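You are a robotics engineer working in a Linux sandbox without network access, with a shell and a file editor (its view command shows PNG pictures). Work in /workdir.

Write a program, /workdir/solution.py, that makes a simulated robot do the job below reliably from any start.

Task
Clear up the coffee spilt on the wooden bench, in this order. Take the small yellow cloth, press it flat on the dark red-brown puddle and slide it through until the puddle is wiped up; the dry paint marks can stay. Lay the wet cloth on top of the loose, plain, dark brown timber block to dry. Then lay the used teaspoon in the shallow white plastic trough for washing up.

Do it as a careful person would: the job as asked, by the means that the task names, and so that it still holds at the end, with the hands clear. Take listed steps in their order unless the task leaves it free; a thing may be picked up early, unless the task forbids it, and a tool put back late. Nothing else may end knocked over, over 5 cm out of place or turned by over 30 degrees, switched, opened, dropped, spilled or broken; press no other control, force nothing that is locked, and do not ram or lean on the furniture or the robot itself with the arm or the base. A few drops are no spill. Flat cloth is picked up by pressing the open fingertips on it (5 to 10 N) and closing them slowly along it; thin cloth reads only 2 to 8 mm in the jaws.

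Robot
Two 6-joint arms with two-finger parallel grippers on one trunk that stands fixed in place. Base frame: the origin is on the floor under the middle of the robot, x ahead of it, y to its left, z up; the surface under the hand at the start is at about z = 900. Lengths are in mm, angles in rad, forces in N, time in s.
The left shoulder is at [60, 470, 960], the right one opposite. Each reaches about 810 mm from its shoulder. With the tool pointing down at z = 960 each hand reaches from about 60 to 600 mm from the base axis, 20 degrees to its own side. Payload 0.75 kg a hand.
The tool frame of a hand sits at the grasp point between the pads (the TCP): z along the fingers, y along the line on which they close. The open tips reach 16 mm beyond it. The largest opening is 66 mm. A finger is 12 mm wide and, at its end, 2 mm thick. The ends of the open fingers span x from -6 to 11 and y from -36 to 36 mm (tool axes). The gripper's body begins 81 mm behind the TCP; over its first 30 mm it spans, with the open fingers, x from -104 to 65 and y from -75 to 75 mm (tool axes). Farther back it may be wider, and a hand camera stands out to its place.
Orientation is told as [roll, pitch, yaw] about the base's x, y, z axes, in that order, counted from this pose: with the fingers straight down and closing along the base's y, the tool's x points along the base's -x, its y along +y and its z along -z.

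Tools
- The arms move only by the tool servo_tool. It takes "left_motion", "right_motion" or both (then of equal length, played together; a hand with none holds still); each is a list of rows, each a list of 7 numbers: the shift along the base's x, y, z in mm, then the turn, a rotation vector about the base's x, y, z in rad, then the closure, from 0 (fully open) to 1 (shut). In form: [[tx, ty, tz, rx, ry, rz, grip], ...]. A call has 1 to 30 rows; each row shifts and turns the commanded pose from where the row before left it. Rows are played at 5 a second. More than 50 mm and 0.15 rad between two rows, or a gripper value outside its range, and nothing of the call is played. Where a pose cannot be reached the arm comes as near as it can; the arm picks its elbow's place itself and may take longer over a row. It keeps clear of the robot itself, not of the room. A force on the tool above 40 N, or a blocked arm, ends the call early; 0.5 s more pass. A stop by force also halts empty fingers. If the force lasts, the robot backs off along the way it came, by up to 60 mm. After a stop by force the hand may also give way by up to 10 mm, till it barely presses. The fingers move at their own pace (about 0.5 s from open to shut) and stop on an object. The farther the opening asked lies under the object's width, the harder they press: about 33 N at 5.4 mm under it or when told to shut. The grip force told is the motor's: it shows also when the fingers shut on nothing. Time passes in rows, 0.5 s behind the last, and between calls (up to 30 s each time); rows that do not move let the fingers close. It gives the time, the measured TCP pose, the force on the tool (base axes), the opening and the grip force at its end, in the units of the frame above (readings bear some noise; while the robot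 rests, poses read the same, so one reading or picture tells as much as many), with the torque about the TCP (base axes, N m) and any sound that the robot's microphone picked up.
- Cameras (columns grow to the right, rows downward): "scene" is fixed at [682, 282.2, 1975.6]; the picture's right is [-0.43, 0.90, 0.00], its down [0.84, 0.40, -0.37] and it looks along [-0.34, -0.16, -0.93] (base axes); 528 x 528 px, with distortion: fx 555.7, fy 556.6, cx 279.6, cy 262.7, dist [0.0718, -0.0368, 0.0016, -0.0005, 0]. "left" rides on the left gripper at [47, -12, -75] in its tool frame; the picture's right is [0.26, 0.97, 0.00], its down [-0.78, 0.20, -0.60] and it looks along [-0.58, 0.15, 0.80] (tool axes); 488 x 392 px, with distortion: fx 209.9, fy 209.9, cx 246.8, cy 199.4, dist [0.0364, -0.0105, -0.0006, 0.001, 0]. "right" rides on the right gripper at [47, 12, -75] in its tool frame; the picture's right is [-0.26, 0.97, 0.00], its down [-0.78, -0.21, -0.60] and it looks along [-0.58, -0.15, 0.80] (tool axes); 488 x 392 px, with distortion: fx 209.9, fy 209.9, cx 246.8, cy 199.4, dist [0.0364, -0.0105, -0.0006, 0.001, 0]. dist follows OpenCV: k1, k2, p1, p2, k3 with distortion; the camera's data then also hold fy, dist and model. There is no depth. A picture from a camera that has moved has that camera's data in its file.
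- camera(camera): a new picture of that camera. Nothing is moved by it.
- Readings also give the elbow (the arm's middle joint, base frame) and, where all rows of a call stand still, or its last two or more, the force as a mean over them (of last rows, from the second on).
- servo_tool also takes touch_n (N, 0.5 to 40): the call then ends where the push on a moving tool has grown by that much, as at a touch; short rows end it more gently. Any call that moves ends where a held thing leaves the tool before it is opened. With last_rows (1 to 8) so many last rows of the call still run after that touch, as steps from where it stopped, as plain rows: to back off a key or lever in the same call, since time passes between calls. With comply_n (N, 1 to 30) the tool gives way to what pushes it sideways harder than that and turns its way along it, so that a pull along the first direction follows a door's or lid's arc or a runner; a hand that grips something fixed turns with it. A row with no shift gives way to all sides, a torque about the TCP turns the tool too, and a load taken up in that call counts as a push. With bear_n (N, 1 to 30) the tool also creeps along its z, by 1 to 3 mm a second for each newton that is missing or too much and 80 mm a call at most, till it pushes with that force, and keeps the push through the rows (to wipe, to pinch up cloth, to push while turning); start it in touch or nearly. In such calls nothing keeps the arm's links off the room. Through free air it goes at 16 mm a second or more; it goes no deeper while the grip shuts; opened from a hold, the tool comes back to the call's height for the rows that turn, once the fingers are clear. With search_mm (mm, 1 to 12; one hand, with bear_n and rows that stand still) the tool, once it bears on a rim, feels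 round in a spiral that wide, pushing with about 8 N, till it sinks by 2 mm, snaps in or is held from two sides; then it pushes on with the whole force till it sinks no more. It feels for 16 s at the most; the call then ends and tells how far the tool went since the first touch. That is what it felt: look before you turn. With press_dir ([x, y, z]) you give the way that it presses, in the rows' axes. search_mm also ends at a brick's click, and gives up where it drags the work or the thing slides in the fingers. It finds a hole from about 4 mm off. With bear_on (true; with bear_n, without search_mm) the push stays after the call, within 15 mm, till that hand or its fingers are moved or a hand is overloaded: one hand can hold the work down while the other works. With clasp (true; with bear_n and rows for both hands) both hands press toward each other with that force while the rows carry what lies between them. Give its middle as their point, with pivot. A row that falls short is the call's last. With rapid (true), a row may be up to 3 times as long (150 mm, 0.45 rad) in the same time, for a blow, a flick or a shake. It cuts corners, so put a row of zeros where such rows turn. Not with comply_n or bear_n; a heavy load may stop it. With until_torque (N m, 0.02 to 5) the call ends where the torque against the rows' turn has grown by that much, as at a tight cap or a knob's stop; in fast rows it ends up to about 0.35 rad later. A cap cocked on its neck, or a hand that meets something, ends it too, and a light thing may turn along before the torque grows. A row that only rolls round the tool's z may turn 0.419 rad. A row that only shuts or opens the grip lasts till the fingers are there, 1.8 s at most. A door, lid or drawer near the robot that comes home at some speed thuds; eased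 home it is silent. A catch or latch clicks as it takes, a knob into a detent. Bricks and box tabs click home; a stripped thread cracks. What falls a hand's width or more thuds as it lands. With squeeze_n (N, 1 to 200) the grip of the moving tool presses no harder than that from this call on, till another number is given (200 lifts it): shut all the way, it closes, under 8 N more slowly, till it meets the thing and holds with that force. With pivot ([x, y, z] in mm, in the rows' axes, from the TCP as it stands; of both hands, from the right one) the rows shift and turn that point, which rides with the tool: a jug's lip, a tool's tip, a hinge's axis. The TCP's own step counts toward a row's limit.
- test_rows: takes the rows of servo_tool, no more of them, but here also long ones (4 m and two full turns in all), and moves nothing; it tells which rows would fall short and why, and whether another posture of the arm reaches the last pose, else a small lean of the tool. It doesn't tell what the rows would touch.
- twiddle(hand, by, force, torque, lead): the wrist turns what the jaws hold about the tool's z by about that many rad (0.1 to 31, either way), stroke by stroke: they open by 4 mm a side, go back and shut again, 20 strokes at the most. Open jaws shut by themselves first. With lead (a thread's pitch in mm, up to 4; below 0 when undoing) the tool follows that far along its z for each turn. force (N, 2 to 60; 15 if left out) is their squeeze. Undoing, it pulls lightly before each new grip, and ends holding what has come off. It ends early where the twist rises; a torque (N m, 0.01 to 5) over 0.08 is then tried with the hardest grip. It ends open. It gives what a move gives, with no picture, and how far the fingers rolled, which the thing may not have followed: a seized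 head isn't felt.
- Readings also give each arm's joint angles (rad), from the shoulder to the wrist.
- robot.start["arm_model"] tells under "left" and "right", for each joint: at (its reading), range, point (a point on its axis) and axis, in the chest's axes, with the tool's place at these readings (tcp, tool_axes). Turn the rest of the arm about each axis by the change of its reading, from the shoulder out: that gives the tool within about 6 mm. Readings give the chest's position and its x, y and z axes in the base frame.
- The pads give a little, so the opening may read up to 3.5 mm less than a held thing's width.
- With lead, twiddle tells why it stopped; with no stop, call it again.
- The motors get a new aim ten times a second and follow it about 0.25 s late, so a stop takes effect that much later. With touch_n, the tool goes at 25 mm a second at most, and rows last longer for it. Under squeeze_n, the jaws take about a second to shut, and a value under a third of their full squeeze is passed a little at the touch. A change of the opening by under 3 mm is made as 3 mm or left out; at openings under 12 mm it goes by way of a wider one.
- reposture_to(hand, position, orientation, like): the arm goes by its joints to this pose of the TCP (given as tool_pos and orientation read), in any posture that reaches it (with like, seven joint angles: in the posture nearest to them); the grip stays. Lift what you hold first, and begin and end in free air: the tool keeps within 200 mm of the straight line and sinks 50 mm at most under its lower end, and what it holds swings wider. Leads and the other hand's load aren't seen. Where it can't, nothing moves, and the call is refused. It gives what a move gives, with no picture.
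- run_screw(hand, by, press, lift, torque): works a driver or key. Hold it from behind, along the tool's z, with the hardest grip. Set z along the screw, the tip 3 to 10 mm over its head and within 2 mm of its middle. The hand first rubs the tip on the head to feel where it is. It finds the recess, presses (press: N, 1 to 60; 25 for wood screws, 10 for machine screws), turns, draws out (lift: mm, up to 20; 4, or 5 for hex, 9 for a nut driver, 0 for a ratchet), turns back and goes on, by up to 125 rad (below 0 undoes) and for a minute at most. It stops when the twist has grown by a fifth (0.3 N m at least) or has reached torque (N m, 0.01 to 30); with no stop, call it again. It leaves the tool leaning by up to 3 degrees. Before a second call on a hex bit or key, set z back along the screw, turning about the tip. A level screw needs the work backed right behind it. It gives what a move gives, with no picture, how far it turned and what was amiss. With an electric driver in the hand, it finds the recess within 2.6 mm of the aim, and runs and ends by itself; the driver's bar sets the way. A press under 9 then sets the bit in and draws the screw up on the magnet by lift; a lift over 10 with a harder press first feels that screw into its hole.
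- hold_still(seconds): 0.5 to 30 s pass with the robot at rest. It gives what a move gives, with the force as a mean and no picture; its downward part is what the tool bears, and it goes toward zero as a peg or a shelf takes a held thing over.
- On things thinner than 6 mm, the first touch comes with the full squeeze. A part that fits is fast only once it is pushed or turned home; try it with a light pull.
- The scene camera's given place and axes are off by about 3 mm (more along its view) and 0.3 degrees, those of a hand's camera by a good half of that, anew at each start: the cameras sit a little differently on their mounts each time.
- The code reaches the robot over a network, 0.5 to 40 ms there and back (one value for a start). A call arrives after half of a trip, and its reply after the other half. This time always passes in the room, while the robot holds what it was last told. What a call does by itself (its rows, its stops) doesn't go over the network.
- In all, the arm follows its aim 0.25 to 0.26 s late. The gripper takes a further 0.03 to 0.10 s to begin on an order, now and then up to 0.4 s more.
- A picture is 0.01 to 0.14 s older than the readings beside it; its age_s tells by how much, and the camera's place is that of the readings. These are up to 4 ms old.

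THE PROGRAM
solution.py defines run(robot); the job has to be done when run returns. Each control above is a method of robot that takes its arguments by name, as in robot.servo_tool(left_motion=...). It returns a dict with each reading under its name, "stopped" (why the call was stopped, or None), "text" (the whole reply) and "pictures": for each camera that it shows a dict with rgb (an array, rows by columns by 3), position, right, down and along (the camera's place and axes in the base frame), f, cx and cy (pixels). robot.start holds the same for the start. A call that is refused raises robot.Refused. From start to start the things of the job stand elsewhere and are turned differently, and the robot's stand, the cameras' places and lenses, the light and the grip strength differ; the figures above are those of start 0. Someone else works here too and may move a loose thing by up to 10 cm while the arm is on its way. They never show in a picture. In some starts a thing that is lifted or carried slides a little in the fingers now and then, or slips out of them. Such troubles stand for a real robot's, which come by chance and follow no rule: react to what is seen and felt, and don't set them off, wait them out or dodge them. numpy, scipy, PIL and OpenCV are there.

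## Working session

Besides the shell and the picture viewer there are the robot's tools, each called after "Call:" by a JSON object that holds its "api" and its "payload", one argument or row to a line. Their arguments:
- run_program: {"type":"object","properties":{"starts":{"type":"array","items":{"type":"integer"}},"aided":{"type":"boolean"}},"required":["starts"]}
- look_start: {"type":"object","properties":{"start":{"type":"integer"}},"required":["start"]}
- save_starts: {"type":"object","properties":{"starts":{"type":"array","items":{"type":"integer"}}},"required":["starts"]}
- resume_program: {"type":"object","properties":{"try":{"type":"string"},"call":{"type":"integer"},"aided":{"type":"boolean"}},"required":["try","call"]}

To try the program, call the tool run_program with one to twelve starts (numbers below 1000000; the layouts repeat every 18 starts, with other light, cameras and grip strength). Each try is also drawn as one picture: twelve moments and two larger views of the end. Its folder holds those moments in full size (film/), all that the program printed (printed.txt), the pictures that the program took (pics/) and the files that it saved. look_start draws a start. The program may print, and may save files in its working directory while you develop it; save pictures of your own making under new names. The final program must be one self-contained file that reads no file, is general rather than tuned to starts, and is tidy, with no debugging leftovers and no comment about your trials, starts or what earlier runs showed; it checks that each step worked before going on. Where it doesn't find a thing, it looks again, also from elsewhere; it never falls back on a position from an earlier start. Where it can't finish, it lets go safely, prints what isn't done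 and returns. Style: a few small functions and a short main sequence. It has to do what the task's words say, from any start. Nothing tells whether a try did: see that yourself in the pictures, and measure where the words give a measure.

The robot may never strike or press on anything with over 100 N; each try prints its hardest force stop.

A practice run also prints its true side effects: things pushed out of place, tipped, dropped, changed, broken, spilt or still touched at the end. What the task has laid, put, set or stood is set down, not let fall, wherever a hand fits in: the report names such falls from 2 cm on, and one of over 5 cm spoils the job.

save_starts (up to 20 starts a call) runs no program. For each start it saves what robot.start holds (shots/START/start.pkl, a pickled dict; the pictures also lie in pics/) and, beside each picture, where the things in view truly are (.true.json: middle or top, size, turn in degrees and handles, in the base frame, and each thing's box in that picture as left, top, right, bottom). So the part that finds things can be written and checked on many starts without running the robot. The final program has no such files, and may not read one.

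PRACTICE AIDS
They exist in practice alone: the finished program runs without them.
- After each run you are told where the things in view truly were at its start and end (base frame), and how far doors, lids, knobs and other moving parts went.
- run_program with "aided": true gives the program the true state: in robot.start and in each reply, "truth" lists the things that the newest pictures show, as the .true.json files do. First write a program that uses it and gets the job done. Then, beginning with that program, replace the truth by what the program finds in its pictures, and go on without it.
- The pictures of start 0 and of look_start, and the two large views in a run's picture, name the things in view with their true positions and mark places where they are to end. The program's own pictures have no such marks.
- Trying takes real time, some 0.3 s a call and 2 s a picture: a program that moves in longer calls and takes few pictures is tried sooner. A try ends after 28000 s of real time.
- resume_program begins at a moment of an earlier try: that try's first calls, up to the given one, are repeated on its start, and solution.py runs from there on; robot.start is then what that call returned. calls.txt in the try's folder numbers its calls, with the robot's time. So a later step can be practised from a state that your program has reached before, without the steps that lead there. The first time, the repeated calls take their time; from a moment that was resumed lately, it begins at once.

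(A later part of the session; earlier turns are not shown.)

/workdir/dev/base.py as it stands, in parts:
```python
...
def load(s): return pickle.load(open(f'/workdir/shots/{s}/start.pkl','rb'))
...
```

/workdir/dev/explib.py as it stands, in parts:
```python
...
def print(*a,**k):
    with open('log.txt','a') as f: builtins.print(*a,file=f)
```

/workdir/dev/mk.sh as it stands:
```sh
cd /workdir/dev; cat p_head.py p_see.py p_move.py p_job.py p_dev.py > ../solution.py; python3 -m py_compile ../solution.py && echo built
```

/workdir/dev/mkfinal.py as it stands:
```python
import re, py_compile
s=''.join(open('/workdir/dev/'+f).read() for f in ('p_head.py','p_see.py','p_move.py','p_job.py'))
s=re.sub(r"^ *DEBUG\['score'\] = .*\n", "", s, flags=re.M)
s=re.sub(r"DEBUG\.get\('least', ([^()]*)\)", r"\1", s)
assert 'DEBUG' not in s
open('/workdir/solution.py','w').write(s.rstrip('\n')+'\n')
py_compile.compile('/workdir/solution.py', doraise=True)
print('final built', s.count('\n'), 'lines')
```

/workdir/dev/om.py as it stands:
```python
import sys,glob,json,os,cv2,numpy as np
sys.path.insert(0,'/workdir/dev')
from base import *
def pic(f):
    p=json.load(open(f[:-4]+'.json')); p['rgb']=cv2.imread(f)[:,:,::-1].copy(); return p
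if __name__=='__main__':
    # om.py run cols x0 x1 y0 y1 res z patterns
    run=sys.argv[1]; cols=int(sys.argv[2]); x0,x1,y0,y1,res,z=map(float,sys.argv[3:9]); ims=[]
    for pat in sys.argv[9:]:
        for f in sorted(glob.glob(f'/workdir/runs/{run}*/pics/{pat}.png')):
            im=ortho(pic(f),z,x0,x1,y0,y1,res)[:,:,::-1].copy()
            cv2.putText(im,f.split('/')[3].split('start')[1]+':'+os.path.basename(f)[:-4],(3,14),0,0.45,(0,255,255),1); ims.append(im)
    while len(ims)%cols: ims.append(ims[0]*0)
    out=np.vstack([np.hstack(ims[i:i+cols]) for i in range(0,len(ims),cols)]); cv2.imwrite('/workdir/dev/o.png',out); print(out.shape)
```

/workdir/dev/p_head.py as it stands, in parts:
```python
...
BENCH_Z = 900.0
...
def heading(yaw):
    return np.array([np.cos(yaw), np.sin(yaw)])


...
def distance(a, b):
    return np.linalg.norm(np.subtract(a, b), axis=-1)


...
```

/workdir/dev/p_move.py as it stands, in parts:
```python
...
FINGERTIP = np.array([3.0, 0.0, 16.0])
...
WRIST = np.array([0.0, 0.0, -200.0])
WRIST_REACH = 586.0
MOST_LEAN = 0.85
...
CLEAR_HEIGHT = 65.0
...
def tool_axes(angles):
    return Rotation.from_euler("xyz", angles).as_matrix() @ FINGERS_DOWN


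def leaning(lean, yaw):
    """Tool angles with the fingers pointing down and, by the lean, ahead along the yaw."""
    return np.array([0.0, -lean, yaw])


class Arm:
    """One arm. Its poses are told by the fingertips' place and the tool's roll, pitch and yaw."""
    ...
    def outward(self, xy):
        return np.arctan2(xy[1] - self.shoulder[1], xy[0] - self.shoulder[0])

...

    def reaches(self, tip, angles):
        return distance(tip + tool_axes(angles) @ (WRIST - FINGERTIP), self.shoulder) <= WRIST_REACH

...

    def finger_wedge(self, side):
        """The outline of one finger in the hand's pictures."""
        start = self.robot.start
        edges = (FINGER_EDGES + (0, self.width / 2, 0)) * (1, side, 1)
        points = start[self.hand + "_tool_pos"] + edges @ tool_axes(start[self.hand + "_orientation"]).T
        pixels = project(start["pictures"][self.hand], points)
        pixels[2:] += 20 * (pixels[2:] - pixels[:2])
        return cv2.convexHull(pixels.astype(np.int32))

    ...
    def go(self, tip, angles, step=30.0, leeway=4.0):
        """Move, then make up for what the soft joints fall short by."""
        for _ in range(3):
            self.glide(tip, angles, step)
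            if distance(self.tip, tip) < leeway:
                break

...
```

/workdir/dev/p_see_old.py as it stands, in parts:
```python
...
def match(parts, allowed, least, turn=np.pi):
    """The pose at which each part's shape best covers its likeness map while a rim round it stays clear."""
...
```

```bash
cd /workdir; cp dev/final_v2.py solution.py; cat runs/032*/printed.txt
```

```text
t: 315.7
left_tool_pos: [331.5, 700.7, 1153.1]
left_orientation: [0.04, -0.007, 0.691]
left_wrist_force: [0.8, -0.6, 1.3]
left_wrist_torque: [-0.11, 0.14, 0.03]
left_width: 27.5
left_grasp_force: 0.0
left_joint angles: [-0.682, 0.037, 0.0, 1.213, -0.042, 1.887, -0.005]
left_elbow: [114.9, 514.1, 1258.2]
right_tool_pos: [300.1, 131.3, 953.9]
right_orientation: [-0.004, -0.44, 1.251]
right_wrist_force: [2.1, 5.4, 2.7]
right_wrist_torque: [-0.38, 0.23, 0.03]
right_width: 0.0
right_grasp_force: 25.4
right_joint angles: [1.183, 0.841, 0.0, 0.667, 0.028, 1.197, -0.073]
right_elbow: [159.9, -225.9, 1116.1]
right joints allow a turn about the tool's z of: [3.142, -2.967]
chest position: [0.1, -0.0, 960.1]
chest axes: [[1.0, 0.0, 0.0], [0.0, 1.0, 0.0], [0.0, 0.0, 1.0]]
stops so far: 1, the hardest at 40 N
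stopped in row 4 (right hand): the force on the tool passed its limit at 40 N (the readings are from after the stop); the commanded pose is now the measured one
['arm_model', 'chest axes', 'chest position', 'left_elbow', 'left_grasp_force', 'left_joint angles', 'left_orientation', 'left_tool_pos', 'left_width', 'left_wrist_force', 'left_wrist_torque', 'pictures', "right joints allow a turn about the tool's z of", 'right_elbow', 'right_grasp_force', 'right_joint angles', 'right_orientation', 'right_tool_pos', 'right_width', 'right_wrist_force', 'right_wrist_torque', 'stopped', 'stopped in row 4 (right hand)', 'stops so far', 't', 'text', 'truth']
t: 316.8
left_tool_pos: [331.5, 700.7, 1153.1]
left_orientation: [0.04, -0.007, 0.691]
left_wrist_force: [-0.3, -0.5, 0.9]
left_mean force: [0.48, -0.09, 0.74]
left_wrist_torque: [-0.1, 0.11, 0.01]
left_width: 27.5
left_grasp_force: 0.1
left_joint angles: [-0.682, 0.037, 0.0, 1.213, -0.042, 1.887, -0.005]
left_elbow: [114.9, 514.1, 1258.2]
right_tool_pos: [300.1, 131.4, 953.8]
right_orientation: [-0.004, -0.44, 1.251]
right_wrist_force: [1.5, 4.1, 2.4]
right_mean force: [2.31, 4.92, 2.25]
right_wrist_torque: [-0.33, 0.18, 0.06]
right_width: 0.0
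right_grasp_force: 25.4
right_joint angles: [1.183, 0.841, 0.0, 0.667, 0.028, 1.196, -0.073]
right_elbow: [159.9, -225.9, 1116.1]
chest position: [0.1, -0.0, 960.1]
chest axes: [[1.0, 0.0, 0.0], [0.0, 1.0, 0.0], [0.0, 0.0, 1.0]]
stops so far: 1, the hardest at 40 N
```

```bash
cd /workdir/dev; cat > rs.py <<'EOF'
import re,glob,numpy as np,collections
from lib import *
rows=[]
for f in sorted(glob.glob('/workdir/runs/02[2-9]*/log.txt')):
    ph=''
    for l in open(f):
        if l.startswith('=='): ph=l.split()[1]; k=0
        m=re.match(r'(\d+) ([lr]) t\d+ (\d+) d \[(.*?)\] -> \[(.*?)\] \[(.*?)\] F \[(.*?)\]',l)
        if not m: continue
        a=lambda i: np.array(m[i].split(),float)
        sh=np.array([60,470 if m[2]=='l' else -470,960.])
        d=np.linalg.norm(a(5)+tool_axes(np.radians(a(6)))@(WRIST-FINGERTIP)-sh)
        rows.append((d,np.linalg.norm(a(7)),ph,f.split('/')[-2],int(m[1]),a(5)[2]-900,-a(6)[1],'STOP' in l and 'force' in l,'bear_n' in l))
D=np.array([r[0] for r in rows]);F=np.array([r[1] for r in rows]);B=np.array([r[8] for r in rows])
for lo in range(540,620,5):
    s=(D>=lo)&(D<lo+5)&~B
    if s.any(): print(lo,s.sum(),'F med %.1f p90 %.1f max %.1f'%(np.median(F[s]),np.percentile(F[s],90),F[s].max()),collections.Counter(r[2] for r,x in zip(rows,s) if x).most_common(4))
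for r in rows:
    if r[0]>597 or r[7]: print('%.0f F%.0f'%r[:2],*r[2:])
EOF
python3 rs.py; python3 - <<'EOF'
import pickle,numpy as np
s=pickle.load(open('/workdir/shots/0/start.pkl','rb'))
for k,v in s['arm_model']['right'].items(): print(k,np.round(v,3).tolist())
EOF
```

```text
at [1.074, 0.485, 0.0, 0.74, 0.001, 1.932, 1.071]
range [[-3.054, 3.054], [-1.815, 1.222], [0.0, 0.0], [0.035, 3.107], [-3.054, 3.054], [-1.833, 2.199], [-3.054, 3.054]]
point [[60.0, -470.0, -48.1], [60.0, -470.0, 0.0], [60.0, -470.0, 0.0], [151.8, -300.7, 237.6], [241.5, -135.3, 305.4], [286.4, -52.6, 339.3], [285.5, -54.0, 234.6]]
axis [[0.0, 0.0, 1.0], [-0.879, 0.477, 0.0], [0.0, 0.0, 0.0], [-0.879, 0.477, 0.0], [0.448, 0.827, 0.339], [-0.879, 0.476, 0.001], [-0.008, -0.013, -1.0]]Traceback (most recent call last):
  File "/workdir/dev/rs.py", line 12, in <module>
    d=np.linalg.norm(a(5)+tool_axes(np.radians(a(6)))@(WRIST-FINGERTIP)-sh)
                          ^^^^^^^^^
NameError: name 'tool_axes' is not defined. Did you mean: 'own_axes'?
Traceback (most recent call last):
  File "<stdin>", line 3, in <module>
numpy._core._exceptions._UFuncOutputCastingError: Cannot cast ufunc 'multiply' output from dtype('float64') to dtype('bool') with casting rule 'same_kind'
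```

```bash
cd /workdir/dev; sed -i 's/^from lib import \*/from final_v2 import */' rs.py; python3 rs.py
```

```text
540 43 F med 23.2 p90 25.4 max 28.5 [('wipe', 23), ('take_spoon', 13), ('lay_spoon', 4), ('close_on_spoon', 2)]
545 24 F med 21.4 p90 24.9 max 26.4 [('take_spoon', 13), ('wipe', 7), ('lay_spoon', 4)]
550 29 F med 19.4 p90 25.7 max 26.6 [('take_spoon', 20), ('take_cloth', 4), ('wipe', 3), ('lay_spoon', 1)]
555 19 F med 21.7 p90 27.2 max 27.8 [('wipe', 6), ('take_spoon', 5), ('take_cloth', 3), ('close_on_spoon', 3)]
560 29 F med 18.1 p90 26.0 max 28.5 [('close_on_spoon', 14), ('take_cloth', 5), ('wipe', 5), ('take_spoon', 5)]
565 34 F med 22.8 p90 29.5 max 31.5 [('wipe', 10), ('take_spoon', 10), ('close_on_spoon', 8), ('take_cloth', 6)]
570 62 F med 19.3 p90 28.2 max 31.0 [('close_on_spoon', 39), ('take_cloth', 14), ('take_spoon', 7), ('wipe', 2)]
575 72 F med 27.1 p90 32.4 max 35.5 [('close_on_spoon', 45), ('take_cloth', 23), ('take_spoon', 3), ('wipe', 1)]
580 31 F med 28.4 p90 32.7 max 36.5 [('take_cloth', 21), ('take_spoon', 4), ('close_on_spoon', 3), ('wipe', 2)]
585 40 F med 25.3 p90 33.1 max 39.3 [('take_cloth', 25), ('wipe', 8), ('close_on_spoon', 3), ('lay_cloth', 2)]
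590 41 F med 31.0 p90 37.5 max 39.7 [('take_cloth', 18), ('wipe', 12), ('close_on_spoon', 11)]
595 51 F med 30.3 p90 35.3 max 36.6 [('take_cloth', 24), ('wipe', 14), ('close_on_spoon', 13)]
600 27 F med 15.9 p90 30.7 max 33.8 [('close_on_spoon', 15), ('wipe', 8), ('take_cloth', 4)]
605 26 F med 8.6 p90 16.3 max 21.6 [('close_on_spoon', 25), ('wipe', 1)]
598 F30 take_cloth 022_start93 8 64.0 39.0 False False
604 F24 close_on_spoon 022_start93 218 96.0 26.0 False False
597 F3 wipe 022_start97 26 87.0 -0.0 False False
599 F33 close_on_spoon 022_start97 97 84.0 -0.0 False False
599 F28 wipe 022_start98 26 109.0 2.0 False False
598 F4 wipe 022_start98 27 90.0 -0.0 False False
598 F34 close_on_spoon 022_start98 150 87.0 26.0 False False
598 F33 take_cloth 026_start12 8 64.0 33.0 False False
600 F36 close_on_spoon 026_start12 128 87.0 18.0 False False
598 F37 take_cloth 026_start15 8 63.0 47.0 False False
595 F15 take_cloth 026_start15 10 37.0 45.0 True False
603 F13 take_cloth 026_start15 11 87.0 46.0 False False
605 F8 take_cloth 026_start15 12 93.0 46.0 False False
604 F6 take_cloth 026_start15 13 94.0 46.0 False False
604 F11 close_on_spoon 026_start15 116 82.0 22.0 False False
607 F7 close_on_spoon 026_start15 117 83.0 21.0 False False
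599 F32 take_cloth 026_start16 18 15.0 44.0 False False
599 F3 take_cloth 026_start16 19 15.0 44.0 False False
604 F12 close_on_spoon 026_start16 93 71.0 14.0 False False
606 F1 close_on_spoon 026_start16 94 74.0 14.0 False False
605 F2 close_on_spoon 026_start16 95 74.0 14.0 False False
598 F32 take_cloth 026_start17 8 68.0 34.0 False False
604 F16 close_on_spoon 026_start17 123 112.0 22.0 False False
606 F7 close_on_spoon 026_start17 124 112.0 22.0 False False
598 F33 close_on_spoon 026_start17 136 110.0 24.0 False False
598 F26 close_on_spoon 026_start17 155 87.0 24.0 False False
608 F9 close_on_spoon 026_start17 156 112.0 24.0 False False
607 F8 close_on_spoon 026_start17 157 109.0 24.0 False False
598 F30 close_on_spoon 026_start17 169 110.0 27.0 False False
606 F13 close_on_spoon 026_start17 224 90.0 1.0 False False
604 F9 close_on_spoon 026_start17 225 90.0 1.0 False False
605 F4 close_on_spoon 026_start17 226 91.0 1.0 False False
606 F1 close_on_spoon 026_start17 227 91.0 1.0 False False
606 F3 close_on_spoon 026_start17 228 91.0 1.0 False False
607 F4 close_on_spoon 026_start17 229 91.0 -0.0 False False
604 F25 close_on_spoon 026_start17 240 111.0 2.0 False False
599 F9 close_on_spoon 026_start17 259 57.0 2.0 False False
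606 F7 close_on_spoon 026_start17 260 92.0 3.0 False False
605 F5 close_on_spoon 026_start17 261 92.0 3.0 False False
604 F3 close_on_spoon 026_start17 262 92.0 3.0 False False
606 F1 close_on_spoon 026_start17 263 92.0 3.0 False False
606 F4 close_on_spoon 026_start17 264 92.0 2.0 False False
606 F14 close_on_spoon 026_start17 265 92.0 2.0 False False
600 F31 close_on_spoon 026_start17 275 110.0 5.0 False False
597 F36 take_cloth 026_start9 8 65.0 40.0 False False
600 F35 take_cloth 026_start9 15 24.0 40.0 False False
607 F10 close_on_spoon 026_start9 98 80.0 14.0 False False
607 F5 close_on_spoon 026_start9 99 87.0 14.0 False False
607 F22 close_on_spoon 026_start93 129 108.0 26.0 False False
604 F17 close_on_spoon 026_start93 130 108.0 27.0 False False
597 F31 close_on_spoon 026_start93 141 101.0 29.0 False False
602 F31 close_on_spoon 026_start93 159 88.0 23.0 False False
598 F32 take_cloth 026_start97 8 63.0 43.0 False False
598 F30 wipe 026_start97 26 111.0 2.0 False False
597 F31 close_on_spoon 026_start97 98 86.0 1.0 False False
603 F26 wipe 026_start98 27 115.0 2.0 False False
597 F28 wipe 026_start98 45 98.0 2.0 False False
605 F17 close_on_spoon 026_start98 137 81.0 15.0 False False
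607 F13 close_on_spoon 026_start98 138 85.0 15.0 False False
604 F12 close_on_spoon 029_start17 93 82.0 31.0 False False
599 F33 take_cloth 029_start19 16 25.0 38.0 False False
602 F31 take_cloth 029_start19 17 18.0 37.0 False False
598 F27 take_cloth 029_start19 18 -2.0 37.0 False True
599 F11 take_cloth 029_start19 19 -2.0 37.0 False True
599 F29 take_cloth 029_start19 20 -2.0 37.0 False True
598 F25 take_cloth 029_start19 22 -2.0 38.0 False True
600 F6 close_on_spoon 029_start19 141 93.0 15.0 False False
600 F35 close_on_spoon 029_start20 209 90.0 29.0 False False
603 F14 close_on_spoon 029_start21 159 65.0 18.0 False False
607 F11 close_on_spoon 029_start21 160 73.0 18.0 False False
606 F9 close_on_spoon 029_start21 161 73.0 18.0 False False
599 F32 take_cloth 029_start26 8 64.0 48.0 False False
605 F17 wipe 029_start26 25 110.0 2.0 False False
603 F18 wipe 029_start26 26 75.0 -1.0 False False
605 F18 wipe 029_start26 41 96.0 2.0 False False
601 F24 wipe 029_start26 50 98.0 2.0 False False
607 F7 close_on_spoon 029_start26 129 83.0 -0.0 False False
606 F9 close_on_spoon 029_start28 127 82.0 9.0 False False
602 F34 close_on_spoon 029_start30 121 88.0 16.0 False False
601 F30 wipe 029_start32 25 110.0 2.0 False False
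603 F7 wipe 029_start32 26 90.0 -0.0 False False
601 F30 wipe 029_start32 44 97.0 2.0 False False
600 F31 wipe 029_start32 53 98.0 2.0 False False
597 F31 take_cloth 029_start35 14 24.0 31.0 False False
605 F16 close_on_spoon 029_start35 94 80.0 30.0 False False
606 F13 close_on_spoon 029_start35 95 82.0 30.0 False False
```

```bash
cd /workdir/dev; cat > rs2.py <<'EOF'
import re,glob,numpy as np,collections
from final_v2 import *
rows=[]
for f in sorted(glob.glob('/workdir/runs/0[12][0-9]*/log.txt')):
    ph='';prev={}
    for l in open(f):
        if l.startswith('=='): ph=l.split()[1]; k=0
        m=re.match(r'(\d+) ([lr]) t\d+ (\d+) d \[(.*?)\] -> \[(.*?)\] \[(.*?)\] F \[(.*?)\]',l)
        if not m: continue
        a=lambda i: np.array(m[i].split(),float)
        sh=np.array([60,470 if m[2]=='l' else -470,960.])
        v=a(5)+tool_axes(np.radians(a(6)))@(WRIST-FINGERTIP)-sh; d=np.linalg.norm(v)
        p=prev.get(m[2],(d,v[2])); prev[m[2]]=(d,v[2])
        if 'STOP' in l and 'force' in l: print(f.split('/')[-2],ph,'D %.0f from %.0f'%(d,p[0]),l[:140].strip())
        if 'bear_n' not in l: rows.append((d,d-p[0],np.linalg.norm(a(7)),a(7)@v/d,v[2]-p[1]))
R=np.array(rows)
for lo in range(480,620,10):
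    out='%d'%lo
    for name,s in (('ext',R[:,1]>4),('fold',R[:,1]<-4)):
      for nm,t in (('up',R[:,4]>5),('dn',R[:,4]<-5)):
        u=s&t&(R[:,0]>=lo)&(R[:,0]<lo+10)
        out+=' | %s %s n%3d'%(name,nm,u.sum())+(' med %4.1f max %4.1f rad %5.1f'%(np.median(R[u,2]),R[u,2].max(),np.median(R[u,3])) if u.any() else ' '*28)
    print(out)
EOF
python3 rs2.py
```

```text
011_start12  D 593 from 606 95 l t149 1 d [-30   0   0] -> [548 142 927] [ -4 -23 -96] F [-30  15  -7] w 4.5 g 33.1 STOP stopped in row 1 (left hand): the force on the
012_start1 take_cloth D 325 from 328 93 l t166 4 d [  8 -16 -36] -> [318 414 946] [  2  -2 -62] F [ 2 -1  7] w 66.0 g 0.1 STOP stopped in row 4 (left hand): the force on the too
012_start1 take_cloth D 299 from 305 110 l t186 6 d [  7  59 -29] -> [270 393 948] [-2 -1 18] F [-4  3 -2] w 66.0 g 0.1 STOP stopped in row 4 (left hand): the force on the tool
012_start1 take_cloth D 307 from 305 127 l t206 7 d [ 10 -27 -29] -> [293 401 942] [-2 -2 17] F [ 3 -1  1] w 66.0 g 0.0 STOP stopped in row 7 (left hand): the force on the tool
012_start1 take_cloth D 310 from 314 137 l t218 5 d [  7  11 -35] -> [302 420 943] [-2 -3 -8] F [-4  2  2] w 66.0 g 0.1 STOP stopped in row 5 (left hand): the force on the tool
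013_start9 VARIANT D 587 from 580 12 l t22 5 d [ 13 -11   0] -> [695 196 904] [  1 -35 -38] F [-10   2  -3] w 65.9 g 0.1 bear_n=6 STOP stopped in row 4 (left hand): the force
026_start15 take_cloth D 595 from 595 10 l t21 2 d [-1  1 23] -> [696 150 937] [ -2 -45 -50] F [-14   3  -3] w 66.0 g 0.0 STOP stopped in row 1 (left hand): the force on the tool
480 | ext up n 52 med  9.0 max 19.6 rad  -3.8 | ext dn n  2 med 17.5 max 18.8 rad -17.3 | fold up n  5 med 19.0 max 19.3 rad  18.0 | fold dn n 38 med 17.0 max 22.7 rad  14.6
490 | ext up n 35 med  8.6 max 16.4 rad  -3.7 | ext dn n  4 med 17.0 max 18.6 rad -16.8 | fold up n 11 med 22.0 max 23.5 rad  20.9 | fold dn n 67 med 16.3 max 23.9 rad -14.7
500 | ext up n 45 med 10.1 max 20.2 rad  -6.2 | ext dn n  6 med 18.4 max 20.8 rad -18.2 | fold up n 16 med 20.6 max 24.1 rad  19.4 | fold dn n 33 med 20.7 max 23.7 rad  20.4
510 | ext up n 90 med 17.4 max 21.9 rad -17.2 | ext dn n  0                             | fold up n 26 med 18.3 max 24.1 rad -17.6 | fold dn n 63 med 19.7 max 25.6 rad  16.4
520 | ext up n101 med 18.0 max 21.7 rad -17.9 | ext dn n  5 med 20.3 max 21.0 rad -20.1 | fold up n 20 med 20.4 max 26.9 rad -19.4 | fold dn n 17 med 20.5 max 25.9 rad  11.8
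530 | ext up n 47 med 19.2 max 23.0 rad -19.1 | ext dn n 21 med 20.5 max 23.6 rad -20.2 | fold up n  5 med 21.8 max 26.0 rad  20.3 | fold dn n 44 med 23.6 max 27.1 rad  23.4
540 | ext up n 12 med 23.1 max 24.7 rad -22.9 | ext dn n 26 med 21.9 max 24.9 rad -21.5 | fold up n  8 med 21.9 max 26.5 rad  20.7 | fold dn n 45 med 24.1 max 28.0 rad  23.6
550 | ext up n 23 med 21.7 max 26.6 rad -21.4 | ext dn n 23 med 25.1 max 27.2 rad -24.9 | fold up n 13 med 25.4 max 27.8 rad  23.9 | fold dn n 14 med 11.0 max 26.1 rad  10.7
560 | ext up n 38 med 23.3 max 30.5 rad -23.1 | ext dn n 14 med 27.1 max 29.6 rad -26.8 | fold up n 21 med 27.0 max 31.7 rad  25.8 | fold dn n 15 med  7.8 max 25.3 rad   6.3
570 | ext up n 20 med 26.1 max 32.0 rad -25.9 | ext dn n 87 med 27.3 max 32.7 rad -27.1 | fold up n 15 med 28.1 max 35.4 rad  26.9 | fold dn n 14 med 20.0 max 36.1 rad  17.3
580 | ext up n 43 med 27.7 max 34.1 rad -27.6 | ext dn n 29 med 29.5 max 33.9 rad -29.2 | fold up n  6 med 10.4 max 30.5 rad   7.3 | fold dn n  6 med 34.1 max 39.3 rad  33.3
590 | ext up n 76 med 29.9 max 36.3 rad -29.6 | ext dn n 42 med 31.8 max 38.0 rad -31.6 | fold up n  2 med 29.2 max 38.0 rad  28.0 | fold dn n  8 med 35.8 max 39.7 rad  35.2
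600 | ext up n 52 med 22.0 max 33.8 rad -21.7 | ext dn n  3 med 16.6 max 31.3 rad -16.4 | fold up n  0                             | fold dn n  1 med 33.6 max 33.6 rad  32.7
610 | ext up n  0                             | ext dn n  0                             | fold up n  0                             | fold dn n  0                            
```

```bash
cd /workdir/dev; sed -n '/== take_spoon/,$p' ../runs/029_start26/log.txt | cut -c1-150 | head -120
```

```text
== take_spoon
82 l t172 1 d [0 0 0] -> [ 326  694 1130] [-1  0 40] F [-3 -2 -4] w 65.6 g 0.0 
83 l t177 21 d [ -55 -604 -105] -> [ 275   95 1022] [  0   0 -60] F [-8 14 -7] w 65.6 g 0.1 
84 PIC 14 left ['look', 'look', 'take_spoon']
   SAW see_spoon [270.  84.] 348° h0 a1648 0.64
85 l t181 1 d [0 0 0] -> [ 274   94 1022] [  0   0 -60] F [0 1 2] w 31.7 g 0.1 
86 l t183 8 d [-18  -5 -32] -> [253  89 983] [  1   1 -12] F [  6 -10   5] w 31.7 g 0.0 
87 l t184 2 d [  2  -2 -41] -> [252  89 946] [  0   0 -12] F [ 4 -9  3] w 31.7 g 0.0 
88 PIC 15 left ['look', 'look', 'take_spoon']
   SAW see_spoon [272.  86.] 352° h0 a1624 0.63
== close_on_spoon
89 l t188 4 d [ 27  -4 -28] -> [280  87 922] [ 0  0 -8] F [-8 13  0] w 31.7 g 0.0 
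90 l t189 1 d [-1 -2 -4] -> [281  85 918] [ 0  0 -8] F [-5 10  0] w 31.7 g 0.1 
91 l t193 16 d [0 0 0] -> [282  82 902] [-1 -1 -8] F [ 0  0 11] w 31.7 g 0.0 bear_n=5 
92 l t196 16 d [0 0 0] -> [283  82 902] [-1 -1 -8] F [ 0  2 11] w 31.7 g 0.0 bear_n=5 
93 l t198 6 d [0 0 0] -> [282  82 902] [-1 -1 -8] F [-1  4  7] w 31.7 g 0.1 bear_n=1 
94 l t200 3 d [0 0 0] -> [282  82 902] [-1 -1 -8] F [-6  9  2] w 0.0 g 30.0 
95 l t201 1 d [0 0 0] -> [282  82 902] [-1 -1 -8] F [-3  9  4] w 0.0 g 29.7 
96 l t202 7 d [18  3 93] -> [298  85 972] [ 1  1 -8] F [-1 -1 -8] w 0.0 g 29.3 
97 l t203 2 d [ 2  0 23] -> [299  84 995] [-1 -1 -8] F [ 1 -2 -9] w 0.0 g 28.9 
== lay_spoon
98 l t207 13 d [-43 -50   0] -> [ 261   39 1013] [ -3  -2 -94] F [-10  19  -8] w 0.0 g 28.3 
99 l t207 1 d [ -2  -3 -18] -> [262  35 997] [  0  -1 -95] F [ 2 -4  6] w 0.0 g 28.5 
100 l t208 3 d [ -2   1 -32] -> [259  36 963] [  0  -1 -94] F [ 3 -6  5] w 0.0 g 28.5 
101 l t212 16 d [0 0 0] -> [259  35 917] [  0  -1 -94] F [ 2 -1  6] w 0.0 g 28.2 bear_n=5 
102 l t216 16 d [0 0 0] -> [259  35 902] [  1  -1 -94] F [ 1 -2 10] w 0.0 g 28.6 bear_n=5 
103 l t220 16 d [0 0 0] -> [259  35 902] [  1  -1 -94] F [-1  3  9] w 0.0 g 29.1 bear_n=5 
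104 l t221 6 d [0 0 0] -> [259  35 902] [  1  -1 -94] F [-2  7  5] w 0.0 g 28.9 bear_n=1 
105 l t222 1 d [0 0 4] -> [259  35 902] [  1  -1 -94] F [-1  3  3] w 0.0 g 29.3 
106 l t223 1 d [0 0 4] -> [258  38 903] [  0   0 -94] F [-6 15 -3] w 0.0 g 28.5 
107 l t225 6 d [0 0 0] -> [258  38 903] [  0   0 -94] F [-6 14 -2] w 27.8 g 0.0 
108 l t226 6 d [ 0  0 80] -> [259  36 965] [ -1   1 -94] F [ 1 -1 -8] w 27.8 g 0.0 
109 l t227 2 d [-1  2 18] -> [258  37 984] [  0   0 -94] F [ 1 -1 -8] w 27.8 g 0.1 
110 l t228 2 d [ 0  0 26] -> [ 259   36 1016] [  0  -1 -94] F [-3  5 -7] w 27.8 g 0.1 
111 l t233 23 d [ 71 664 104] -> [ 326  695 1138] [ 1 -2 39] F [-10  -8 -12] w 27.8 g 0.0 
112 PIC 16 scene ['overview', 'pictures', 'find']
      TRUE spoon [263, 44, 907] -85.0 18 
      TRUE trough [354, -82] 82.0 
   SAW see_trough [362. -88.] 80° h0 a33764 0.68
113 PIC 17 scene ['overview', 'pictures', 'find']
   SAW see_trough [362. -88.] 80° h0 a33764 0.71
114 PIC 18 scene ['overview', 'put_spoon_in_trough', 'run']
   SAW see_spoon_in None 0.23
115 PIC 19 scene ['overview', 'pictures', 'find']
   SAW see_spoon [270.  40.] 272° h0 a1588 0.54
== take_spoon
116 r t243 1 d [0 0 0] -> [ 326 -699 1124] [  1   0 -40] F [ 0 -1  0] w 65.9 g 0.0 
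117 r t248 24 d [ -74  703 -103] -> [ 254   -2 1021] [ 0 -9 67] F [ -9 -21 -10] w 65.9 g 0.0 
118 PIC 20 right ['look', 'look', 'take_spoon']
   SAW see_spoon [258.  42.] 276° h0 a1616 0.71
119 r t252 1 d [0 0 0] -> [ 254   -1 1021] [ 0 -9 68] F [ -9 -21  -9] w 32.0 g 0.0 
120 r t254 5 d [  7  17 -32] -> [259  14 988] [ 1  0 96] F [-11 -27 -10] w 32.0 g 0.1 
121 r t255 2 d [  2   0 -46] -> [262  14 940] [ 0  1 96] F [ 6 14  6] w 32.0 g 0.0 
122 PIC 21 right ['look', 'look', 'take_spoon']
   SAW see_spoon [260.  40.] 272° h0 a1588 0.67
== close_on_spoon
123 r t260 3 d [ -1  19 -21] -> [261  31 920] [ 0  0 92] F [ -8 -23  -4] w 32.0 g 0.2 
124 r t263 16 d [0 0 0] -> [261  34 900] [-1 -1 93] F [ 7 18 18] w 32.0 g 0.2 bear_n=5 
125 r t267 16 d [0 0 0] -> [261  34 900] [-1 -1 93] F [-2 -4  7] w 32.0 g 0.4 bear_n=5 
126 r t269 6 d [0 0 0] -> [261  34 900] [-1 -1 93] F [-3 -6  5] w 32.0 g 0.1 bear_n=1 
127 r t270 3 d [0 0 0] -> [257  34 900] [ 0 -1 92] F [ 1  6 11] w 0.3 g 33.1 
128 r t271 1 d [0 0 0] -> [257  34 900] [ 0 -1 92] F [ -6 -15   2] w 0.3 g 33.6 
129 r t273 7 d [43 -1 95] -> [298  32 983] [ 0  0 93] F [-4 -6  1] w 0.0 g 32.6 
130 r t275 7 d [  51 -199   12] -> [ 350 -164  987] [ 1  1 80] F [14 15  4] w 0.0 g 32.5 
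131 PIC 22 right ['look', 'line_up', 'put_spoon_in_trough']
      TRUE spoon [355, -155, 1000] -90.0 89 
      TRUE trough [359, -84] 80.0 
   SAW see_trough [354. -90.] 80° h0 a33764 0.46
== lay_spoon
132 r t277 3 d [ 3 74  9] -> [ 352  -96 1005] [-1 -2 80] F [-13 -16  -8] w 0.0 g 32.4 
133 r t278 4 d [  2   7 -40] -> [356 -86 970] [ 0 -1 80] F [3 3 6] w 0.0 g 32.4 
134 r t279 1 d [-2 -4 -5] -> [354 -88 964] [ 0 -1 80] F [3 3 6] w 0.0 g 32.2 
135 r t283 16 d [0 0 0] -> [353 -90 914] [ 0  0 80] F [2 4 7] w 0.0 g 32.5 bear_n=5 
136 r t286 16 d [0 0 0] -> [354 -89 904] [ 0 -1 80] F [-2 -2  7] w 0.3 g 32.9 bear_n=5 
137 r t290 16 d [0 0 0] -> [354 -89 904] [ 0 -1 80] F [ 4  5 15] w 0.3 g 32.7 bear_n=5 
138 r t292 6 d [0 0 0] -> [353 -89 904] [ 0 -1 80] F [-6 -8  2] w 0.0 g 32.8 bear_n=1 
139 r t293 1 d [0 0 4] -> [353 -89 904] [ 0 -1 80] F [-3 -4 -1] w 0.0 g 32.4 
140 r t294 1 d [0 0 4] -> [351 -91 904] [ 0  0 80] F [-10 -12  -5] w 0.0 g 32.2 
141 r t294 1 d [0 0 4] -> [350 -92 905] [ 1  0 80] F [ -9 -11  -5] w 0.0 g 32.2 
142 r t297 6 d [0 0 0] -> [351 -93 905] [ 1  0 80] F [0 0 0] w 28.2 g 0.0 
143 r t298 6 d [ 0  0 80] -> [353 -89 974] [ 1  2 80] F [-1 -2 -9] w 28.2 g 0.0 
144 r t299 3 d [ 0  0 36] -> [ 354  -88 1015] [ 1  1 80] F [ -7  -7 -10] w 28.2 g 0.1 
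145 r t304 21 d [ -25 -613  105] -> [ 327 -696 1132] [ -1  -1 -40] F [-12  10 -14] w 28.2 g 0.2 
146 PIC 23 scene ['overview', 'pictures', 'find']
      TRUE spoon [355, -81, 911] -84.0 18 
   SAW see_trough [364. -90.] 80° h0 a33764 0.75
147 PIC 24 scene ['overview', 'put_spoon_in_trough', 'run']
   SAW see_spoon_in [354. -86.] 272° h0 a1588 0.30
```

```bash
cd /workdir/dev; cp p_move.py p_move_v2.bak; python3 - <<'EOF'
s=open('p_move.py').read()
old=s[s.index("    def reaches(self, tip, angles):"):s.index("    def finger_wedge")]
new='''    def stretch(self, tip, angles):
        return distance(tip + tool_axes(angles) @ (WRIST - FINGERTIP), self.shoulder)

    def least_lean(self, tip, yaw):
        leans = np.arange(0, MOST_LEAN, 0.02)
        return next((lean for lean in leans if self.stretch(tip, leaning(lean, yaw)) <= WRIST_REACH), np.inf)

    def eased(self, tip, angles):
        """The angles tilted outward till the elbow stays bent: a straight arm takes its own friction for a load."""
        tilt = Rotation.from_rotvec([*(0.02 * heading(self.outward(tip) - np.pi / 2)), 0])
        for _ in range(15):
            if self.stretch(tip, angles) > WRIST_REACH - 10:
                angles = (tilt * Rotation.from_euler("xyz", angles)).as_euler("xyz")
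        return angles

'''
s=s.replace(old,new)
old2='''        """Move, then make up for what the soft joints fall short by."""
'''
new2=old2+'''        if tip[2] > BENCH_Z + CLEAR_HEIGHT:
            angles = self.eased(tip, angles)
'''
assert old2 in s
s=s.replace(old2,new2)
open('p_move.py','w').write(s)
EOF
grep -n "reaches(" p_*.py; sh mk.sh; cd /workdir; python3 - <<'EOF'
import pickle, numpy as np, solution as S
class R: start=pickle.load(open('shots/0/start.pkl','rb'))
r=S.Arm(R,'right'); l=S.Arm(R,'left')
for arm,tip,a in ((r,(300,137,995),S.leaning(.44,1.25)),(r,(300,34,995),S.leaning(0,1.6)),(r,(400,-20,995),S.leaning(0,-.4)),(l,(696,150,1010),S.leaning(.82,-.87)),(l,(300,100,1010),S.leaning(0,-.87))):
    e=arm.eased(np.array(tip,float),a); print(np.degrees(a).round(),np.degrees(e).round(),round(arm.stretch(tip,a)),round(arm.stretch(tip,e)))
EOF
```

```text
built
[  0. -25.  72.] [ -1. -34.  72.] 609 575
[ 0.  0. 92.] [ -5. -10.  92.] 614 574
[  0.   0. -23.] [ 12.  -3. -23.] 618 573
[  0. -47. -50.] [  7. -56. -56.] 606 574
[  0.   0. -50.] [  0.   0. -50.] 518 518
```

Call:
{"api": "run_program", "payload": {
  "starts": [110,17,21,16,26,15],
  "aided": true
}}

```text
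start 110: the program ran to its end; ended at 320 s after 146 calls; force stops 0; side effects: none; picture: runs/033_start110/film.png
truly, at the start (base frame, mm): tack cloth middle [721.0, 172.0, 902.0], its own corners [[766.0, 214.0, 901.0], [762.0, 216.0, 902.0], [762.0, 213.0, 903.0], [765.0, 212.0, 904.0]], 28% lying open; dark timber offcut middle [356.0, 473.0, 922.0], turned 120.0 degrees; teaspoon middle [274.0, 135.0, 907.0], turned 171.0 degrees; paste trough top [331.0, -68.0, 904.0], turned 170.0 degrees; green cordless driver chuck middle [540.0, 25.0, 932.0], turned to 0.0 degrees (shut 0.0, open 360.0); cordless heat gun middle [579.0, 780.0, 932.0], turned 90.0 degrees
truly, at the end (base frame, mm): tack cloth middle [353.0, 469.0, 955.0], its own corners [[336.0, 482.0, 945.0], [355.0, 479.0, 946.0], [356.0, 489.0, 946.0], [367.0, 484.0, 945.0]], 17% lying open; dark timber offcut middle [356.0, 473.0, 922.0], turned 120.0 degrees; teaspoon middle [321.0, -76.0, 911.0], turned -15.0 degrees; paste trough top [331.0, -69.0, 904.0], turned 170.0 degrees; cordless heat gun middle [579.0, 780.0, 932.0], turned 90.0 degrees; cordless heat gun trigger middle [570.0, 740.0, 932.0], slid to -0.0 (shut 0.0, open 9.0); sage paint tin middle [560.0, 985.0, 953.0], turned -90.0 degrees; tool battery middle [701.0, 725.0, 932.0], turned 90.0 degrees; work glove middle [680.0, -824.0, 923.0]; work glove middle [670.0, -880.0, 938.0]
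truly, parts that move: green cordless driver chuck turns from 0 (shut) to 360 (open) degrees: 0 at the start, 0 to 0 on the way, 0 at the end; cordless heat gun trigger slides from 0 (shut) to 9 (open) mm: -0 at the start, -0 to -0 on the way, -0 at the end; left brass screw slides from 0 (shut) to 25 (open) mm: 0 at the start, 0 to 0 on the way, 0 at the end; second brass screw slides from 0 (shut) to 25 (open) mm: 0 at the start, 0 to 0 on the way, 0 at the end; third brass screw slides from 0 (shut) to 25 (open) mm: 0 at the start, 0 to 0 on the way, 0 at the end; battery release latch turns from 0 (shut) to 13 (open) degrees: -0 at the start, -0 to -0 on the way, -0 at the end; green cordless driver trigger slides from 0 (shut) to 9 (open) mm: -0 at the start, -0 to -0 on the way, -0 at the end; battery release latch turns from 0 (shut) to 13 (open) degrees: -0 at the start, -0 to -0 on the way, -0 at the end

start 17: the program ran to its end; ended at 228 s after 107 calls; force stops 0; side effects: none; picture: runs/033_start17/film.png
truly, at the start (base frame, mm): tack cloth middle [721.0, 222.0, 902.0], its own corners [[766.0, 264.0, 901.0], [762.0, 266.0, 902.0], [762.0, 263.0, 903.0], [765.0, 262.0, 904.0]], 28% lying open; dark timber offcut middle [342.0, 439.0, 922.0], turned -67.0 degrees; teaspoon middle [267.0, 148.0, 907.0], turned -87.0 degrees; paste trough top [390.0, -59.0, 904.0], turned -99.0 degrees
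truly, at the end (base frame, mm): tack cloth middle [351.0, 443.0, 949.0], its own corners [[372.0, 439.0, 950.0], [388.0, 467.0, 925.0], [389.0, 466.0, 927.0], [390.0, 466.0, 936.0]], 22% lying open; dark timber offcut middle [342.0, 439.0, 922.0], turned -67.0 degrees; teaspoon middle [381.0, -70.0, 911.0], turned -76.0 degrees; paste trough top [390.0, -59.0, 904.0], turned -99.0 degrees; cordless heat gun middle [579.0, 830.0, 932.0], turned 90.0 degrees; tool battery middle [701.0, 775.0, 932.0], turned 90.0 degrees
truly, parts that move: left brass screw slides from 0 (shut) to 25 (open) mm: 0 at the start, 0 to 0 on the way, 0 at the end; second brass screw slides from 0 (shut) to 25 (open) mm: 0 at the start, 0 to 0 on the way, 0 at the end; third brass screw slides from 0 (shut) to 25 (open) mm: 0 at the start, 0 to 0 on the way, 0 at the end; green cordless driver chuck turns from 0 (shut) to 360 (open) degrees: 0 at the start, 0 to 0 on the way, 0 at the end; battery release latch turns from 0 (shut) to 13 (open) degrees: -0 at the start, -0 to -0 on the way, -0 at the end; green cordless driver trigger slides from 0 (shut) to 9 (open) mm: -0 at the start, -0 to -0 on the way, -0 at the end; battery release latch turns from 0 (shut) to 13 (open) degrees: -0 at the start, -0 to -0 on the way, -0 at the end; battery release latch turns from 0 (shut) to 13 (open) degrees: -0 at the start, -0 to -0 on the way, -0 at the end

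start 21: the program ran to its end; ended at 315 s after 142 calls; force stops 0; side effects: none; picture: runs/033_start21/film.png
truly, at the start (base frame, mm): tack cloth middle [721.0, 172.0, 902.0], its own corners [[766.0, 214.0, 901.0], [762.0, 216.0, 902.0], [762.0, 213.0, 903.0], [765.0, 212.0, 904.0]], 28% lying open; dark timber offcut middle [421.0, 456.0, 922.0], turned -57.0 degrees; teaspoon middle [292.0, 176.0, 907.0], turned 115.0 degrees; paste trough top [285.0, -128.0, 904.0], turned -84.0 degrees; paste trough middle [285.0, -128.0, 925.0], turned -84.0 degrees; green cordless driver chuck middle [540.0, 25.0, 932.0], turned to 0.0 degrees (shut 0.0, open 360.0)
truly, at the end (base frame, mm): tack cloth middle [418.0, 466.0, 955.0], its own corners [[436.0, 464.0, 947.0], [433.0, 471.0, 945.0], [452.0, 490.0, 939.0], [457.0, 488.0, 939.0]], 19% lying open; dark timber offcut middle [421.0, 456.0, 922.0], turned -57.0 degrees; teaspoon middle [279.0, -152.0, 911.0], turned 99.0 degrees; paste trough top [285.0, -127.0, 904.0], turned -84.0 degrees; cordless heat gun middle [579.0, 780.0, 932.0], turned 90.0 degrees; tool battery middle [701.0, 725.0, 932.0], turned 90.0 degrees; work glove middle [680.0, -824.0, 923.0]; work glove middle [670.0, -880.0, 938.0]
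truly, parts that move: green cordless driver chuck turns from 0 (shut) to 360 (open) degrees: 0 at the start, 0 to 0 on the way, 0 at the end; cordless heat gun trigger slides from 0 (shut) to 9 (open) mm: -0 at the start, -0 to -0 on the way, -0 at the end; left brass screw slides from 0 (shut) to 25 (open) mm: 0 at the start, 0 to 0 on the way, 0 at the end; second brass screw slides from 0 (shut) to 25 (open) mm: 0 at the start, 0 to 0 on the way, 0 at the end; third brass screw slides from 0 (shut) to 25 (open) mm: 0 at the start, 0 to 0 on the way, 0 at the end; battery release latch turns from 0 (shut) to 13 (open) degrees: -0 at the start, -0 to -0 on the way, -0 at the end; green cordless driver trigger slides from 0 (shut) to 9 (open) mm: -0 at the start, -0 to -0 on the way, -0 at the end; green cordless driver direction switch turns from -12 (shut) to 12 (open) degrees: -12 at the start, -12 to -12 on the way, -12 at the end

start 16: the program ran to its end; ended at 260 s after 118 calls; force stops 0; side effects: none; picture: runs/033_start16/film.png
truly, at the start (base frame, mm): tack cloth middle [721.0, 121.0, 902.0], its own corners [[766.0, 164.0, 901.0], [762.0, 165.0, 902.0], [762.0, 163.0, 903.0], [765.0, 161.0, 904.0]], 28% lying open; dark timber offcut middle [381.0, 389.0, 922.0], turned -80.0 degrees; teaspoon middle [264.0, 83.0, 907.0], turned -119.0 degrees; paste trough top [356.0, -114.0, 904.0], turned 0.0 degrees; paste trough middle [356.0, -114.0, 925.0], turned 0.0 degrees; green cordless driver chuck middle [540.0, -26.0, 932.0], turned to 0.0 degrees (shut 0.0, open 360.0); green cordless driver middle [604.0, -128.0, 932.0], turned 90.0 degrees; green cordless driver trigger middle [595.0, -120.0, 932.0], slid to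 -0.0 (shut 0.0, open 9.0)
truly, at the end (base frame, mm): tack cloth middle [373.0, 397.0, 955.0], its own corners [[369.0, 404.0, 945.0], [386.0, 402.0, 945.0], [418.0, 421.0, 944.0], [414.0, 413.0, 946.0]], 18% lying open; dark timber offcut middle [381.0, 389.0, 922.0], turned -80.0 degrees; teaspoon middle [350.0, -113.0, 912.0], turned 169.0 degrees; paste trough top [356.0, -115.0, 904.0], turned 0.0 degrees; cordless heat gun middle [579.0, 730.0, 932.0], turned 90.0 degrees; cordless heat gun trigger middle [570.0, 690.0, 932.0], slid to -0.0 (shut 0.0, open 9.0); tool battery middle [702.0, 675.0, 932.0], turned 90.0 degrees
truly, parts that move: green cordless driver chuck turns from 0 (shut) to 360 (open) degrees: 0 at the start, 0 to 0 on the way, 0 at the end; green cordless driver trigger slides from 0 (shut) to 9 (open) mm: -0 at the start, -0 to -0 on the way, -0 at the end; cordless heat gun trigger slides from 0 (shut) to 9 (open) mm: -0 at the start, -0 to -0 on the way, -0 at the end; left brass screw slides from 0 (shut) to 25 (open) mm: 0 at the start, 0 to 0 on the way, 0 at the end; second brass screw slides from 0 (shut) to 25 (open) mm: 0 at the start, 0 to 0 on the way, 0 at the end; third brass screw slides from 0 (shut) to 25 (open) mm: 0 at the start, 0 to 0 on the way, 0 at the end; rusty screw slides from 0 (shut) to 25 (open) mm: 25 at the start, 25 to 25 on the way, 25 at the end; battery release latch turns from 0 (shut) to 13 (open) degrees: -0 at the start, -0 to -0 on the way, -0 at the end

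start 26: the program ran to its end; ended at 318 s after 148 calls; force stops 0; side effects: none; picture: runs/033_start26/film.png
truly, at the start (base frame, mm): tack cloth middle [721.0, 121.0, 902.0], its own corners [[766.0, 164.0, 901.0], [762.0, 165.0, 902.0], [762.0, 163.0, 903.0], [765.0, 161.0, 904.0]], 28% lying open; dark timber offcut middle [287.0, 285.0, 922.0], turned -161.0 degrees; teaspoon middle [275.0, 83.0, 907.0], turned -11.0 degrees; paste trough top [348.0, -79.0, 904.0], turned 84.0 degrees; paste trough middle [348.0, -79.0, 925.0], turned 84.0 degrees; green cordless driver chuck middle [540.0, -26.0, 932.0], turned to 0.0 degrees (shut 0.0, open 360.0); green cordless driver middle [604.0, -128.0, 932.0], turned 90.0 degrees; green cordless driver trigger middle [595.0, -120.0, 932.0], slid to -0.0 (shut 0.0, open 9.0)
truly, at the end (base frame, mm): tack cloth middle [278.0, 262.0, 956.0], its own corners [[258.0, 285.0, 950.0], [274.0, 285.0, 950.0], [261.0, 304.0, 946.0], [271.0, 312.0, 946.0]], 19% lying open; dark timber offcut middle [287.0, 285.0, 922.0], turned -161.0 degrees; teaspoon middle [356.0, -83.0, 911.0], turned -84.0 degrees; paste trough top [362.0, -83.0, 904.0], turned 80.0 degrees
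truly, parts that move: green cordless driver chuck turns from 0 (shut) to 360 (open) degrees: 0 at the start, 0 to 0 on the way, 0 at the end; green cordless driver trigger slides from 0 (shut) to 9 (open) mm: -0 at the start, -0 to -0 on the way, -0 at the end; second brass screw slides from 0 (shut) to 25 (open) mm: 0 at the start, 0 to 0 on the way, 0 at the end; left brass screw slides from 0 (shut) to 25 (open) mm: 0 at the start, 0 to 0 on the way, 0 at the end; third brass screw slides from 0 (shut) to 25 (open) mm: 0 at the start, 0 to 0 on the way, 0 at the end; rusty screw slides from 0 (shut) to 25 (open) mm: 25 at the start, 25 to 25 on the way, 25 at the end; battery release latch turns from 0 (shut) to 13 (open) degrees: -0 at the start, -0 to -0 on the way, -0 at the end; green cordless driver direction switch turns from -12 (shut) to 12 (open) degrees: -12 at the start, -12 to -12 on the way, -12 at the end

start 15: the program ran to its end; ended at 236 s after 110 calls; force stops 0; side effects: none; picture: runs/033_start15/film.png
truly, at the start (base frame, mm): tack cloth middle [721.0, 121.0, 902.0], its own corners [[766.0, 164.0, 901.0], [762.0, 165.0, 902.0], [762.0, 163.0, 903.0], [765.0, 161.0, 904.0]], 28% lying open; dark timber offcut middle [386.0, 483.0, 922.0], turned -64.0 degrees; teaspoon middle [264.0, 138.0, 907.0], turned 72.0 degrees; paste trough top [351.0, -201.0, 904.0], turned 76.0 degrees; paste trough middle [351.0, -201.0, 925.0], turned 76.0 degrees; green cordless driver chuck middle [540.0, -26.0, 932.0], turned to 0.0 degrees (shut 0.0, open 360.0); green cordless driver middle [604.0, -128.0, 932.0], turned 90.0 degrees; green cordless driver trigger middle [595.0, -120.0, 932.0], slid to -0.0 (shut 0.0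, open 9.0)
truly, at the end (base frame, mm): tack cloth middle [389.0, 483.0, 951.0], its own corners [[389.0, 482.0, 945.0], [399.0, 490.0, 945.0], [399.0, 488.0, 945.0], [436.0, 505.0, 940.0]], 23% lying open; dark timber offcut middle [386.0, 483.0, 922.0], turned -64.0 degrees; teaspoon middle [342.0, -213.0, 911.0], turned 59.0 degrees; paste trough top [351.0, -201.0, 904.0], turned 76.0 degrees; cordless heat gun middle [579.0, 730.0, 932.0], turned 90.0 degrees; tool battery middle [702.0, 675.0, 932.0], turned 90.0 degrees
truly, parts that move: green cordless driver chuck turns from 0 (shut) to 360 (open) degrees: 0 at the start, 0 to 0 on the way, 0 at the end; green cordless driver trigger slides from 0 (shut) to 9 (open) mm: -0 at the start, -0 to -0 on the way, -0 at the end; cordless heat gun trigger slides from 0 (shut) to 9 (open) mm: -0 at the start, -0 to -0 on the way, -0 at the end; left brass screw slides from 0 (shut) to 25 (open) mm: 0 at the start, 0 to 0 on the way, 0 at the end; second brass screw slides from 0 (shut) to 25 (open) mm: 0 at the start, 0 to 0 on the way, 0 at the end; third brass screw slides from 0 (shut) to 25 (open) mm: 0 at the start, 0 to 0 on the way, 0 at the end; rusty screw slides from 0 (shut) to 25 (open) mm: 25 at the start, 25 to 25 on the way, 25 at the end; battery release latch turns from 0 (shut) to 13 (open) degrees: -0 at the start, -0 to -0 on the way, -0 at the end
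```

```bash
cd /workdir/dev; python3 mkfinal.py; sed -i 's#runs/02\[2-9\]\*#runs/033*#' rs.py; python3 rs.py; grep -h -e UPSET -e STUCK ../runs/033*/log.txt
```

```text
final built 781 lines
540 9 F med 11.0 p90 21.4 max 23.9 [('take_spoon', 3), ('wipe', 3), ('lay_spoon', 3)]
545 8 F med 15.3 p90 25.3 max 27.2 [('wipe', 3), ('lay_spoon', 3), ('close_on_spoon', 1), ('take_spoon', 1)]
550 3 F med 23.4 p90 25.2 max 25.6 [('take_spoon', 2), ('take_cloth', 1)]
555 5 F med 21.3 p90 24.7 max 26.2 [('take_spoon', 4), ('wipe', 1)]
560 8 F med 25.5 p90 28.0 max 29.8 [('wipe', 3), ('take_cloth', 3), ('close_on_spoon', 2)]
565 14 F med 26.0 p90 29.8 max 31.3 [('wipe', 8), ('take_cloth', 3), ('close_on_spoon', 2), ('take_spoon', 1)]
570 37 F med 21.2 p90 30.2 max 32.8 [('close_on_spoon', 17), ('wipe', 11), ('take_cloth', 8), ('take_spoon', 1)]
575 14 F med 26.7 p90 29.9 max 31.8 [('close_on_spoon', 10), ('take_cloth', 2), ('wipe', 2)]
580 7 F med 21.9 p90 31.7 max 33.3 [('take_cloth', 5), ('close_on_spoon', 2)]
585 3 F med 26.1 p90 31.4 max 32.8 [('take_cloth', 3)]
590 3 F med 31.4 p90 31.6 max 31.6 [('take_cloth', 3)]
595 4 F med 34.6 p90 37.4 max 37.8 [('take_cloth', 4)]
600 1 F med 30.7 p90 30.7 max 30.7 [('take_cloth', 1)]
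601 F31 take_cloth 033_start16 17 54.0 47.0 False False
597 F7 take_cloth 033_start16 18 21.0 45.0 False False
598 F33 take_cloth 033_start26 8 65.0 48.0 False False
!! UPSET stopped in row 10 (left hand): the held thing left the tool; the commanded pose is now the measured one
!! UPSET stopped in row 6 (left hand): the held thing left the tool; the commanded pose is now the measured one
```

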